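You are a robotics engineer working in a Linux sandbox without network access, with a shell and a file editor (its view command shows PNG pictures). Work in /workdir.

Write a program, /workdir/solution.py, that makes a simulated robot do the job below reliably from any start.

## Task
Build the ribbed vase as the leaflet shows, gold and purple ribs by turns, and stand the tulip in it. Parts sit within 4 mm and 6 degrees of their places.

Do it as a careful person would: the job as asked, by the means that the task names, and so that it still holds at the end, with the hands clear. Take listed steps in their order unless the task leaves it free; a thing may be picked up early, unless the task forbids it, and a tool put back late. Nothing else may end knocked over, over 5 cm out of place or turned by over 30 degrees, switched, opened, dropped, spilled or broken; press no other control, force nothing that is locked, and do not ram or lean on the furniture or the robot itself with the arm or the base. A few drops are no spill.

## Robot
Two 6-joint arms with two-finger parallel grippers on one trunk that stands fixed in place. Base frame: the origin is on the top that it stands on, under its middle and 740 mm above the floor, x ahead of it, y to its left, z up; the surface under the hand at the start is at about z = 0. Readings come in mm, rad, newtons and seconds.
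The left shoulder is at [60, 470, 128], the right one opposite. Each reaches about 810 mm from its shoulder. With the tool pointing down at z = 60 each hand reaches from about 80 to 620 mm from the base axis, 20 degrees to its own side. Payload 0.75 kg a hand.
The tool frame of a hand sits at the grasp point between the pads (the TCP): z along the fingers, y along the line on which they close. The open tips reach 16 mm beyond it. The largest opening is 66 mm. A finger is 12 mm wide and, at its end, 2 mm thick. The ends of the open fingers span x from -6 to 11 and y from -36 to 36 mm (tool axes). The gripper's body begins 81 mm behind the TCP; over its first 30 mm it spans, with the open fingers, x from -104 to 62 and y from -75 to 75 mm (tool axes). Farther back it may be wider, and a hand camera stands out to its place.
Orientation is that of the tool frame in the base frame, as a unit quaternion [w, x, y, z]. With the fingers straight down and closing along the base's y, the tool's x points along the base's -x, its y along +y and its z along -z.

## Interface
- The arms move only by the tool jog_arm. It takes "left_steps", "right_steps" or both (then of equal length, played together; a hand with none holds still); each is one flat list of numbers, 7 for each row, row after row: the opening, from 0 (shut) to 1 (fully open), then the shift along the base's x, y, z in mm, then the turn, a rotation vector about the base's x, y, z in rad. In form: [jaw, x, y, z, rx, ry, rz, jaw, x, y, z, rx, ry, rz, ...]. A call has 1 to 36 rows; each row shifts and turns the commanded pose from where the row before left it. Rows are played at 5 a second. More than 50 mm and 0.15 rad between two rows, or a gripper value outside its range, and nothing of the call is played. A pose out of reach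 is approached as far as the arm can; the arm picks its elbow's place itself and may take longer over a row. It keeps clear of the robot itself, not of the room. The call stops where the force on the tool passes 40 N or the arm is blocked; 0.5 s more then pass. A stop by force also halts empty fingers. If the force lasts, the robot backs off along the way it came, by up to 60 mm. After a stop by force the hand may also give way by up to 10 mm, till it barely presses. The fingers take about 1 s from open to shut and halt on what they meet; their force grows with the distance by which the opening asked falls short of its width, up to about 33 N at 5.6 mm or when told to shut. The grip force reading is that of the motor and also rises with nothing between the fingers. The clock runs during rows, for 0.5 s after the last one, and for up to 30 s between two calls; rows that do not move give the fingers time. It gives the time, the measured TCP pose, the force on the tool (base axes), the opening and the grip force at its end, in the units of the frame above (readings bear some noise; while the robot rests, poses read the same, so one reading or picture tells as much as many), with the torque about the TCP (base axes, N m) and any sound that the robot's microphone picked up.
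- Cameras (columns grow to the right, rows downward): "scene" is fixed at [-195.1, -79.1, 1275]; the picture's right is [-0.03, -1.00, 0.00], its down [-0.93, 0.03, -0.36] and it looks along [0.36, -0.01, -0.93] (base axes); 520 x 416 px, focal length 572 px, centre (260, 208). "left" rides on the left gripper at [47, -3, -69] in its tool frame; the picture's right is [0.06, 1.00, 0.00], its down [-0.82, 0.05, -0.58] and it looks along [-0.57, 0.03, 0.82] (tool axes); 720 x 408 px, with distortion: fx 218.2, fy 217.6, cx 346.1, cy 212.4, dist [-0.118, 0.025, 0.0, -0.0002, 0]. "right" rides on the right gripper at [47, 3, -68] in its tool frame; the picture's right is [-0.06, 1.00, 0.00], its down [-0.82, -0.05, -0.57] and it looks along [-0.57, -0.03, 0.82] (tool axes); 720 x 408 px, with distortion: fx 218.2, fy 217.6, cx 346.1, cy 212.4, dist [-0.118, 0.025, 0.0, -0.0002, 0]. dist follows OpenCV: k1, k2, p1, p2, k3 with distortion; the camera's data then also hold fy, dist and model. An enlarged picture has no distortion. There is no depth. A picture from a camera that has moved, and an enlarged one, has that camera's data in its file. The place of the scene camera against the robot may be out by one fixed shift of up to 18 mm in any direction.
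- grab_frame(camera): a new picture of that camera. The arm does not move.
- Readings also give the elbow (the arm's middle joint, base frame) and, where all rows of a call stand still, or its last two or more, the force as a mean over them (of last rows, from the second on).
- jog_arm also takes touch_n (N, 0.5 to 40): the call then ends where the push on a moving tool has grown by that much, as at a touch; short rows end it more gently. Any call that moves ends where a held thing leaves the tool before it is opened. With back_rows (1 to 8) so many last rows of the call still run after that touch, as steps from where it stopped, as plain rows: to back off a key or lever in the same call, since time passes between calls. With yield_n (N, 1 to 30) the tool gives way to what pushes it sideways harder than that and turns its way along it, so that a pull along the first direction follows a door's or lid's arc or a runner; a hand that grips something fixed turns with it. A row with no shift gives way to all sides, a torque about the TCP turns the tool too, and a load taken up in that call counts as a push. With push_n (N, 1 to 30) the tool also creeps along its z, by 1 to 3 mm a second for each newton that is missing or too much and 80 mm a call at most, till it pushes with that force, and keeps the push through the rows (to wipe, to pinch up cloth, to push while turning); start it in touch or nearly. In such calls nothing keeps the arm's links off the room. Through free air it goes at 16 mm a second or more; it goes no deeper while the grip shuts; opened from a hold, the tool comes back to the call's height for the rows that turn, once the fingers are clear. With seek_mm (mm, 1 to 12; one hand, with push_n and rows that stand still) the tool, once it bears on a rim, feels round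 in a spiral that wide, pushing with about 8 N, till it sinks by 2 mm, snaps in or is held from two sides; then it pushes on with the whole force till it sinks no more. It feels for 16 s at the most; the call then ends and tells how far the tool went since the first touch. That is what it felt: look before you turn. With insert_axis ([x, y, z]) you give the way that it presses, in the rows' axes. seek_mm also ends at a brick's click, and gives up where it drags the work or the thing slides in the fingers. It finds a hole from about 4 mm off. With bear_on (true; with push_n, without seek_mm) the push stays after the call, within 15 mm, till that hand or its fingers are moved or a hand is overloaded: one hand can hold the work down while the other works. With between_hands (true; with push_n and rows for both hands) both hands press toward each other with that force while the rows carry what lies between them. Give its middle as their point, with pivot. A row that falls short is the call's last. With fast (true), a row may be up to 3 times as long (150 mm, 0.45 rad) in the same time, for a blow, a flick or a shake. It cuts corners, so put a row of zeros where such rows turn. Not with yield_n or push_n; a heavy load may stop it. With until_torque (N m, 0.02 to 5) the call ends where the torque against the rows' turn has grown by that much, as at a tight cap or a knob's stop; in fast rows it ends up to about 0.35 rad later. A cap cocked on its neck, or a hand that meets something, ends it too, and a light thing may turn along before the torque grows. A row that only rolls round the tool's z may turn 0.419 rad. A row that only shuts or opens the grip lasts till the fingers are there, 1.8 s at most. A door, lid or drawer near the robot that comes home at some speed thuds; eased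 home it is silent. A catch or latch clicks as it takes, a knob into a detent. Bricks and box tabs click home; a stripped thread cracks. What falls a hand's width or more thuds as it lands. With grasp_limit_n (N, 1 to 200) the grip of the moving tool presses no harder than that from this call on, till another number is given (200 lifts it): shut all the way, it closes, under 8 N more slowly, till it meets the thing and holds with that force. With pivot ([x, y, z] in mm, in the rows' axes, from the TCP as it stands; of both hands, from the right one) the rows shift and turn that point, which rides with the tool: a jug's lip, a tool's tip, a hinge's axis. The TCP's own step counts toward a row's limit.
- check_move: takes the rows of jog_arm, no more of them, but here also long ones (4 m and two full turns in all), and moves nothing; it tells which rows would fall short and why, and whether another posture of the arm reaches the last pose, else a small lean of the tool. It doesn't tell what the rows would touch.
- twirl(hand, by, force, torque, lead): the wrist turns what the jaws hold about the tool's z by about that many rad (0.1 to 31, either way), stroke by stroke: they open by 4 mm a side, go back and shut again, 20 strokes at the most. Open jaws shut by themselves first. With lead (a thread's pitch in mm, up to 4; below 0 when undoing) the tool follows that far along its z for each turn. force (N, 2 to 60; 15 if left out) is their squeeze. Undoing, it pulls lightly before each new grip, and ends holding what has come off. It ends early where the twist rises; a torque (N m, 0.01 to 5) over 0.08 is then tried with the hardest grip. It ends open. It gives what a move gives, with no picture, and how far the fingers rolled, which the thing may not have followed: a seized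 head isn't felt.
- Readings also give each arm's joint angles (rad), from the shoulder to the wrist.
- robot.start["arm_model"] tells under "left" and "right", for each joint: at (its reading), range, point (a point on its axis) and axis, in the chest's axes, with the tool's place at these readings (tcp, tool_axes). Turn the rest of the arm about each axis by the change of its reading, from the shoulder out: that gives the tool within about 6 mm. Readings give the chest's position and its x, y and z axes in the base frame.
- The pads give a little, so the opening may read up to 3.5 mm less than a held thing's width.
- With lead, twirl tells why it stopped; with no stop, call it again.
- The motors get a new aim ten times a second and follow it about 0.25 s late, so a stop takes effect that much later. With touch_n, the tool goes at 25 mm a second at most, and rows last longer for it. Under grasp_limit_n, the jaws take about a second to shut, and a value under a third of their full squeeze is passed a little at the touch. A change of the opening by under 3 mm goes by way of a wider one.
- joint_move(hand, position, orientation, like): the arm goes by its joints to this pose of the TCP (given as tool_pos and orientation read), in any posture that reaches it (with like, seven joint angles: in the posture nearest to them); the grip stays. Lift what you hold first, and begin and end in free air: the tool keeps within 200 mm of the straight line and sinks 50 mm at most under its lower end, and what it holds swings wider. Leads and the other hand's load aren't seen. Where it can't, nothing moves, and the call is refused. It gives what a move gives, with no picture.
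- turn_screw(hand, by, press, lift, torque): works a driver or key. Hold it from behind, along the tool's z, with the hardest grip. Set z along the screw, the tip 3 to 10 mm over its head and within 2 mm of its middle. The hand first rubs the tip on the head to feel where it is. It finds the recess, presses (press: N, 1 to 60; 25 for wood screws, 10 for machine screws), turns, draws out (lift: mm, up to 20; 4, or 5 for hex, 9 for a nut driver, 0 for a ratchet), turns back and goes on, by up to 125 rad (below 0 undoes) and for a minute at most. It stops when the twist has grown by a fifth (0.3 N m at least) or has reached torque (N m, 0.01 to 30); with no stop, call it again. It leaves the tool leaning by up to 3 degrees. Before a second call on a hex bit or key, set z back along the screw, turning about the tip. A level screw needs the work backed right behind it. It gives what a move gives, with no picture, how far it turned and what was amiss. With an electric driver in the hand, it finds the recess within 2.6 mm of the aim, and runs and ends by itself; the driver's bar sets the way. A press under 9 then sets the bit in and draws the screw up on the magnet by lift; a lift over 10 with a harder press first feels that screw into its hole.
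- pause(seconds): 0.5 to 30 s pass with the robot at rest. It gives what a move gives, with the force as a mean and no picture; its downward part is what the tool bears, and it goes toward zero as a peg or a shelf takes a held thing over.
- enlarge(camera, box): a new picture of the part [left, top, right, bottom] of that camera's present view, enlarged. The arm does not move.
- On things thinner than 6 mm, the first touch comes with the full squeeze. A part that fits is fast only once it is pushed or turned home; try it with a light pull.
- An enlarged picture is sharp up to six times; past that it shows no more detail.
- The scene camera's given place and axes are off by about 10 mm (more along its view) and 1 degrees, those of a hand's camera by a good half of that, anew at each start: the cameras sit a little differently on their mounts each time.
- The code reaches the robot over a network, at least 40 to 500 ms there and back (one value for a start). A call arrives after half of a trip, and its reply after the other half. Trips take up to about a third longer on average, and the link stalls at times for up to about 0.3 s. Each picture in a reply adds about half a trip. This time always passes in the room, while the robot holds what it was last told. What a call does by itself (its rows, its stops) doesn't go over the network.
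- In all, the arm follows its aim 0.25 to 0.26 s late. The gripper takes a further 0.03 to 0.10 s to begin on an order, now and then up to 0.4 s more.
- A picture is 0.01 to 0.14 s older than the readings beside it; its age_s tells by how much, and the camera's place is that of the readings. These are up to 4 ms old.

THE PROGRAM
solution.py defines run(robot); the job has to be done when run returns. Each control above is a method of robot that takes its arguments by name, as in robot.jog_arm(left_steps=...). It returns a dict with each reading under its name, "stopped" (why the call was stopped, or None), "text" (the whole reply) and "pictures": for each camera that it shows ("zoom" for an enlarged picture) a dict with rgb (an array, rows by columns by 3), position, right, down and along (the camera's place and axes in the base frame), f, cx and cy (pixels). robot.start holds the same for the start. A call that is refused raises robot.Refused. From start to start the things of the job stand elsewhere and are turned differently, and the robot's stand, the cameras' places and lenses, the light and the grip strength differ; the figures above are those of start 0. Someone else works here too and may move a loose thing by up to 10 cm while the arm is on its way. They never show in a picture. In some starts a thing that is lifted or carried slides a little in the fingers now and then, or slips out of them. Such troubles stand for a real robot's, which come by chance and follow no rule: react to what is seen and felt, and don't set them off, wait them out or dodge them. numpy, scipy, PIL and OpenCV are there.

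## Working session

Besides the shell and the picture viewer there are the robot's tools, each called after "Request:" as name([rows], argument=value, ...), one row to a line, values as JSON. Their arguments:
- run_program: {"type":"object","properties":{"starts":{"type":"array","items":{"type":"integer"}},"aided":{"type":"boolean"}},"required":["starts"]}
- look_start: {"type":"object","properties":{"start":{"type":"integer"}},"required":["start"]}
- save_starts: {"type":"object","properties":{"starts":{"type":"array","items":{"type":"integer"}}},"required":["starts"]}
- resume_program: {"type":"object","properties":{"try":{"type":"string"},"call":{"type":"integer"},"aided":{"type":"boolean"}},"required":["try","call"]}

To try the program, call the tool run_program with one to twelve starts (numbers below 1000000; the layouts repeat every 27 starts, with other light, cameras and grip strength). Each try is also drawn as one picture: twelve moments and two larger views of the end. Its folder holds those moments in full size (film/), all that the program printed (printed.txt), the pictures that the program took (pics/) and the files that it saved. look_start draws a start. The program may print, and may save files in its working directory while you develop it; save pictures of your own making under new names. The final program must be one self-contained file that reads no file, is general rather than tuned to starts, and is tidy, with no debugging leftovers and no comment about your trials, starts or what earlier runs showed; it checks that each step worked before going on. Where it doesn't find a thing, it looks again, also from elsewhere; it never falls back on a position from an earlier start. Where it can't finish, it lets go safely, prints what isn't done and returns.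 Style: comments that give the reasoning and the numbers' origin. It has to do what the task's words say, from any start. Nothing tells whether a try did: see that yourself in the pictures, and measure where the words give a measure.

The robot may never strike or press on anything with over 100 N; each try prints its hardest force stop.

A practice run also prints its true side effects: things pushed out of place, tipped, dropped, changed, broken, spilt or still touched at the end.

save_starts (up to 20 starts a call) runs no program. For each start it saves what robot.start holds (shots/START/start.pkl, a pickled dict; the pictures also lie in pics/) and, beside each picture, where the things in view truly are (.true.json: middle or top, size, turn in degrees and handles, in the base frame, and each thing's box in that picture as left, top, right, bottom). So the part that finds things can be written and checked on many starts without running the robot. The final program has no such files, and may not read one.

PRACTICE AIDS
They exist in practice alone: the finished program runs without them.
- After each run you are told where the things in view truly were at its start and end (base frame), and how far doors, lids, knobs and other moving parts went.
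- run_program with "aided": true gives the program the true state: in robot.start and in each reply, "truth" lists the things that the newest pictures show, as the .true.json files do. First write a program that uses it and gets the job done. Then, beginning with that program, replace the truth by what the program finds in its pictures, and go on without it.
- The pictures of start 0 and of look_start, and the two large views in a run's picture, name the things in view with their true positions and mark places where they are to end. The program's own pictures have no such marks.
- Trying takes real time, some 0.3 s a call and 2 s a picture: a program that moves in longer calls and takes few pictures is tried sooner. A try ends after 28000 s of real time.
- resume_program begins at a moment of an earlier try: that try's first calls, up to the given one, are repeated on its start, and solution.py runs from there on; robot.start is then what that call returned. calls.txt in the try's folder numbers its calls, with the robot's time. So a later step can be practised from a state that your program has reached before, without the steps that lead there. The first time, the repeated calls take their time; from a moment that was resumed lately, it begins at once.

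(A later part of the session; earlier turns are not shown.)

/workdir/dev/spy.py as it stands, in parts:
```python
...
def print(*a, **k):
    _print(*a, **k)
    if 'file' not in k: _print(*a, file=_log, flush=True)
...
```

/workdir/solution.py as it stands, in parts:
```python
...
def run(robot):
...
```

```bash
cd /workdir; cmp solution.py dev/solution_033.py && echo same; python3 - <<'E'
import cv2,numpy as np
ims=[cv2.imread(f'/workdir/runs/034_start{s}/film.png')[400:600,960:1280] for s in range(210,216)]
ims=[cv2.resize(i[:,30:290],None,fx=2,fy=2,interpolation=cv2.INTER_CUBIC) for i in ims]
cv2.imwrite('/tmp/ends.png',np.vstack([np.hstack(ims[:3]),np.hstack(ims[3:])]))
# true end places as reported: foot at the start; six ribs (x,y,yaw); tube; collar; tulip
D={204:((215,-50),[(215,-91,-90),(215,-9,90),(251,-29,30),(251,-70,-30),(179,-30,150),(180,-71,-150)],(216,-50),(216,-49),(219,-49)),
205:((215,-100),[(216,-140,-90),(216,-58,90),(251,-78,30),(251,-119,-30),(180,-79,150),(181,-119,-150)],(216,-99),(217,-99),(215,-101)),
206:((265,-100),[(267,-140,-90),(266,-59,90),(302,-79,30),(302,-120,-30),(231,-79,150),(231,-120,-150)],(266,-100),(267,-100),(268,-102)),
207:((315,-50),[(316,-90,-90),(316,-8,90),(352,-29,30),(352,-70,-31),(280,-29,150),(281,-70,-150)],(316,-50),(317,-49),(315,-47)),
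208:((265,-100),[(266,-141,-90),(266,-59,90),(301,-80,30),(301,-121,-30),(230,-80,150),(230,-121,-150)],(265,-100),(266,-100),(268,-99)),
209:((265,-100),[(267,-141,-89),(266,-59,90),(301,-79,30),(302,-120,-30),(230,-80,150),(231,-121,-149)],(267,-100),(266,-100),(265,-101)),
210:((215,-100),[(216,-140,-90),(216,-57,90),(251,-78,30),(251,-119,-30),(180,-78,150),(180,-119,-150)],(216,-99),(216,-98),(213,-97)),
211:((265,-100),[(267,-141,-90),(267,-59,91),(302,-79,30),(302,-120,-30),(231,-79,150),(231,-120,-150)],(267,-99),(267,-100),(270,-99)),
212:((215,-50),[(215,-91,-90),(215,-9,90),(251,-30,30),(250,-71,-30),(179,-29,150),(179,-70,-150)],(215,-50),(215,-50),(214,-48)),
213:((215,-50),[(216,-92,-90),(215,-10,90),(251,-30,30),(251,-71,-30),(180,-31,151),(180,-71,-150)],(215,-51),(216,-50),(214,-48)),
214:((215,-50),[(216,-92,-89),(215,-10,90),(251,-30,31),(252,-71,-30),(180,-31,150),(180,-72,-150)],(216,-52),(215,-51),(218,-52)),
215:((265,-100),[(267,-140,-90),(266,-58,90),(302,-79,30),(302,-120,-30),(231,-79,150),(231,-120,-149)],(266,-100),(266,-100),(267,-98))}
A=np.radians([-90,90,30,-30,150,-150]); n=np.linalg.norm
for s,(F,R,t,c,u) in D.items():
    R=np.array(R,float); mid=R[:,:2].mean(0); e=n(R[:,:2]-F-41.2*np.c_[np.cos(A),np.sin(A)],axis=1).max()
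    print(s,f"ribs {e:.1f} mm {abs(R[:,2]-np.degrees(A)).max():.0f} deg | tube {n(np.subtract(t,F)):.1f} collar {n(np.subtract(c,F)):.1f} | tulip from the vase's axis {n(u-mid):.1f}, from the foot's first place {n(np.subtract(u,F)):.1f}")
E
cat runs/034_start213/printed.txt runs/034_start214/printed.txt; grep -il "thud\|slip" runs/03[34]_*/calls.txt runs/03[34]_*/printed.txt
```

```text
same
204 ribs 0.8 mm 0 deg | tube 1.0 collar 1.4 | tulip from the vase's axis 4.0, from the foot's first place 4.1
205 ribs 2.3 mm 0 deg | tube 1.4 collar 2.2 | tulip from the vase's axis 2.3, from the foot's first place 1.0
206 ribs 2.3 mm 0 deg | tube 1.0 collar 2.0 | tulip from the vase's axis 2.9, from the foot's first place 3.6
207 ribs 1.8 mm 1 deg | tube 1.0 collar 2.2 | tulip from the vase's axis 2.6, from the foot's first place 3.0
208 ribs 1.0 mm 0 deg | tube 0.0 collar 1.0 | tulip from the vase's axis 2.7, from the foot's first place 3.2
209 ribs 2.0 mm 1 deg | tube 2.0 collar 1.0 | tulip from the vase's axis 1.5, from the foot's first place 1.0
210 ribs 2.1 mm 0 deg | tube 1.4 collar 2.2 | tulip from the vase's axis 3.1, from the foot's first place 3.6
211 ribs 2.0 mm 1 deg | tube 2.2 collar 2.0 | tulip from the vase's axis 3.4, from the foot's first place 5.1
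212 ribs 0.8 mm 0 deg | tube 0.0 collar 0.0 | tulip from the vase's axis 2.2, from the foot's first place 2.2
213 ribs 1.7 mm 1 deg | tube 1.0 collar 1.0 | tulip from the vase's axis 3.2, from the foot's first place 2.2
214 ribs 1.7 mm 1 deg | tube 2.2 collar 1.0 | tulip from the vase's axis 2.5, from the foot's first place 3.6
215 ribs 2.3 mm 1 deg | tube 1.0 collar 1.0 | tulip from the vase's axis 1.4, from the foot's first place 2.8
the gold rib 1 seems to be off its place; looking again
the collar is not where it was
```

View /tmp/ends.png

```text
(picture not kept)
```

View /workdir/runs/034_start214/film.png

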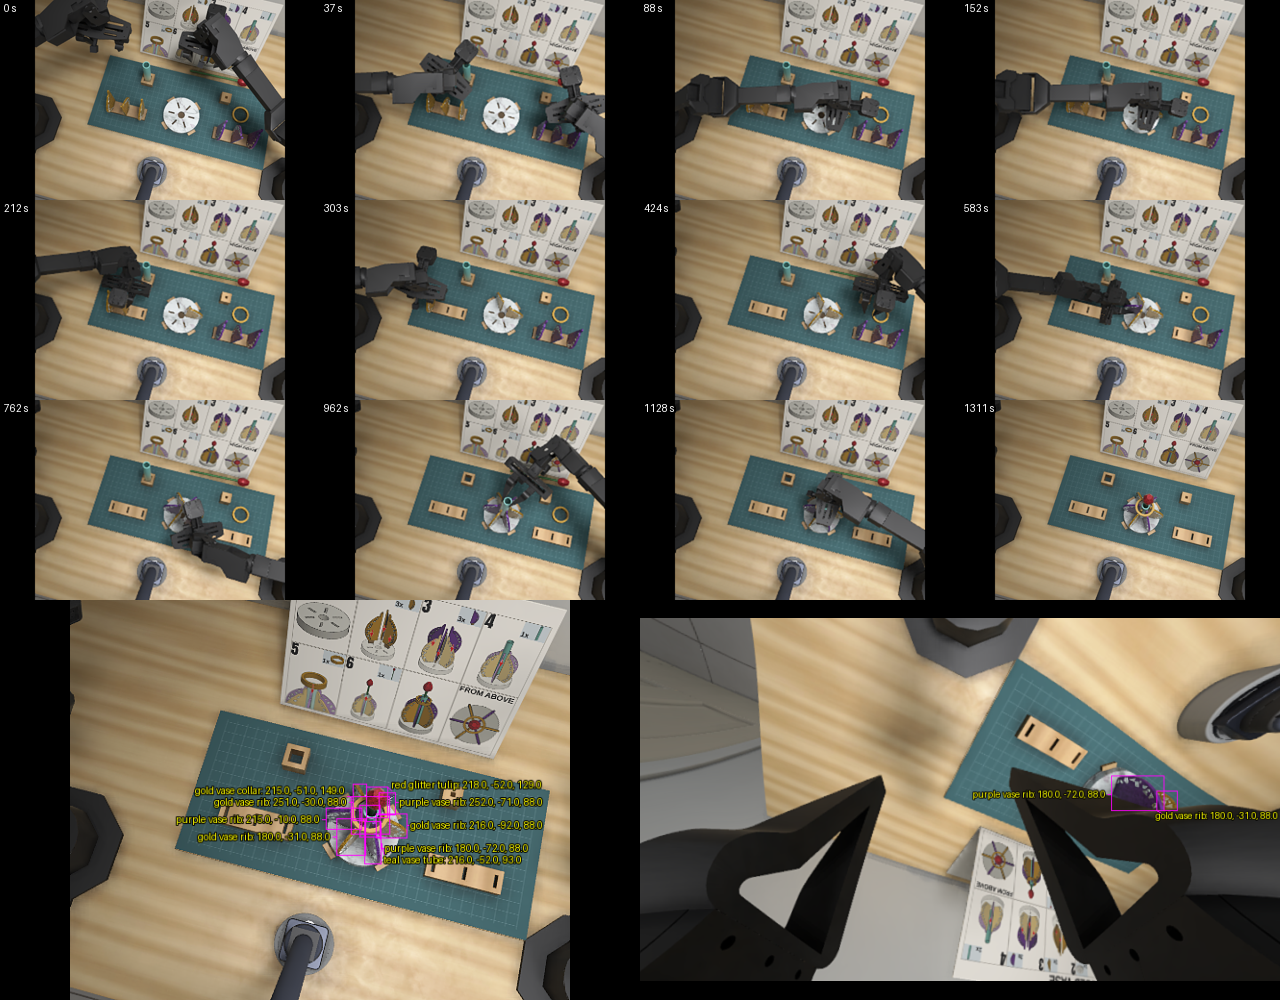

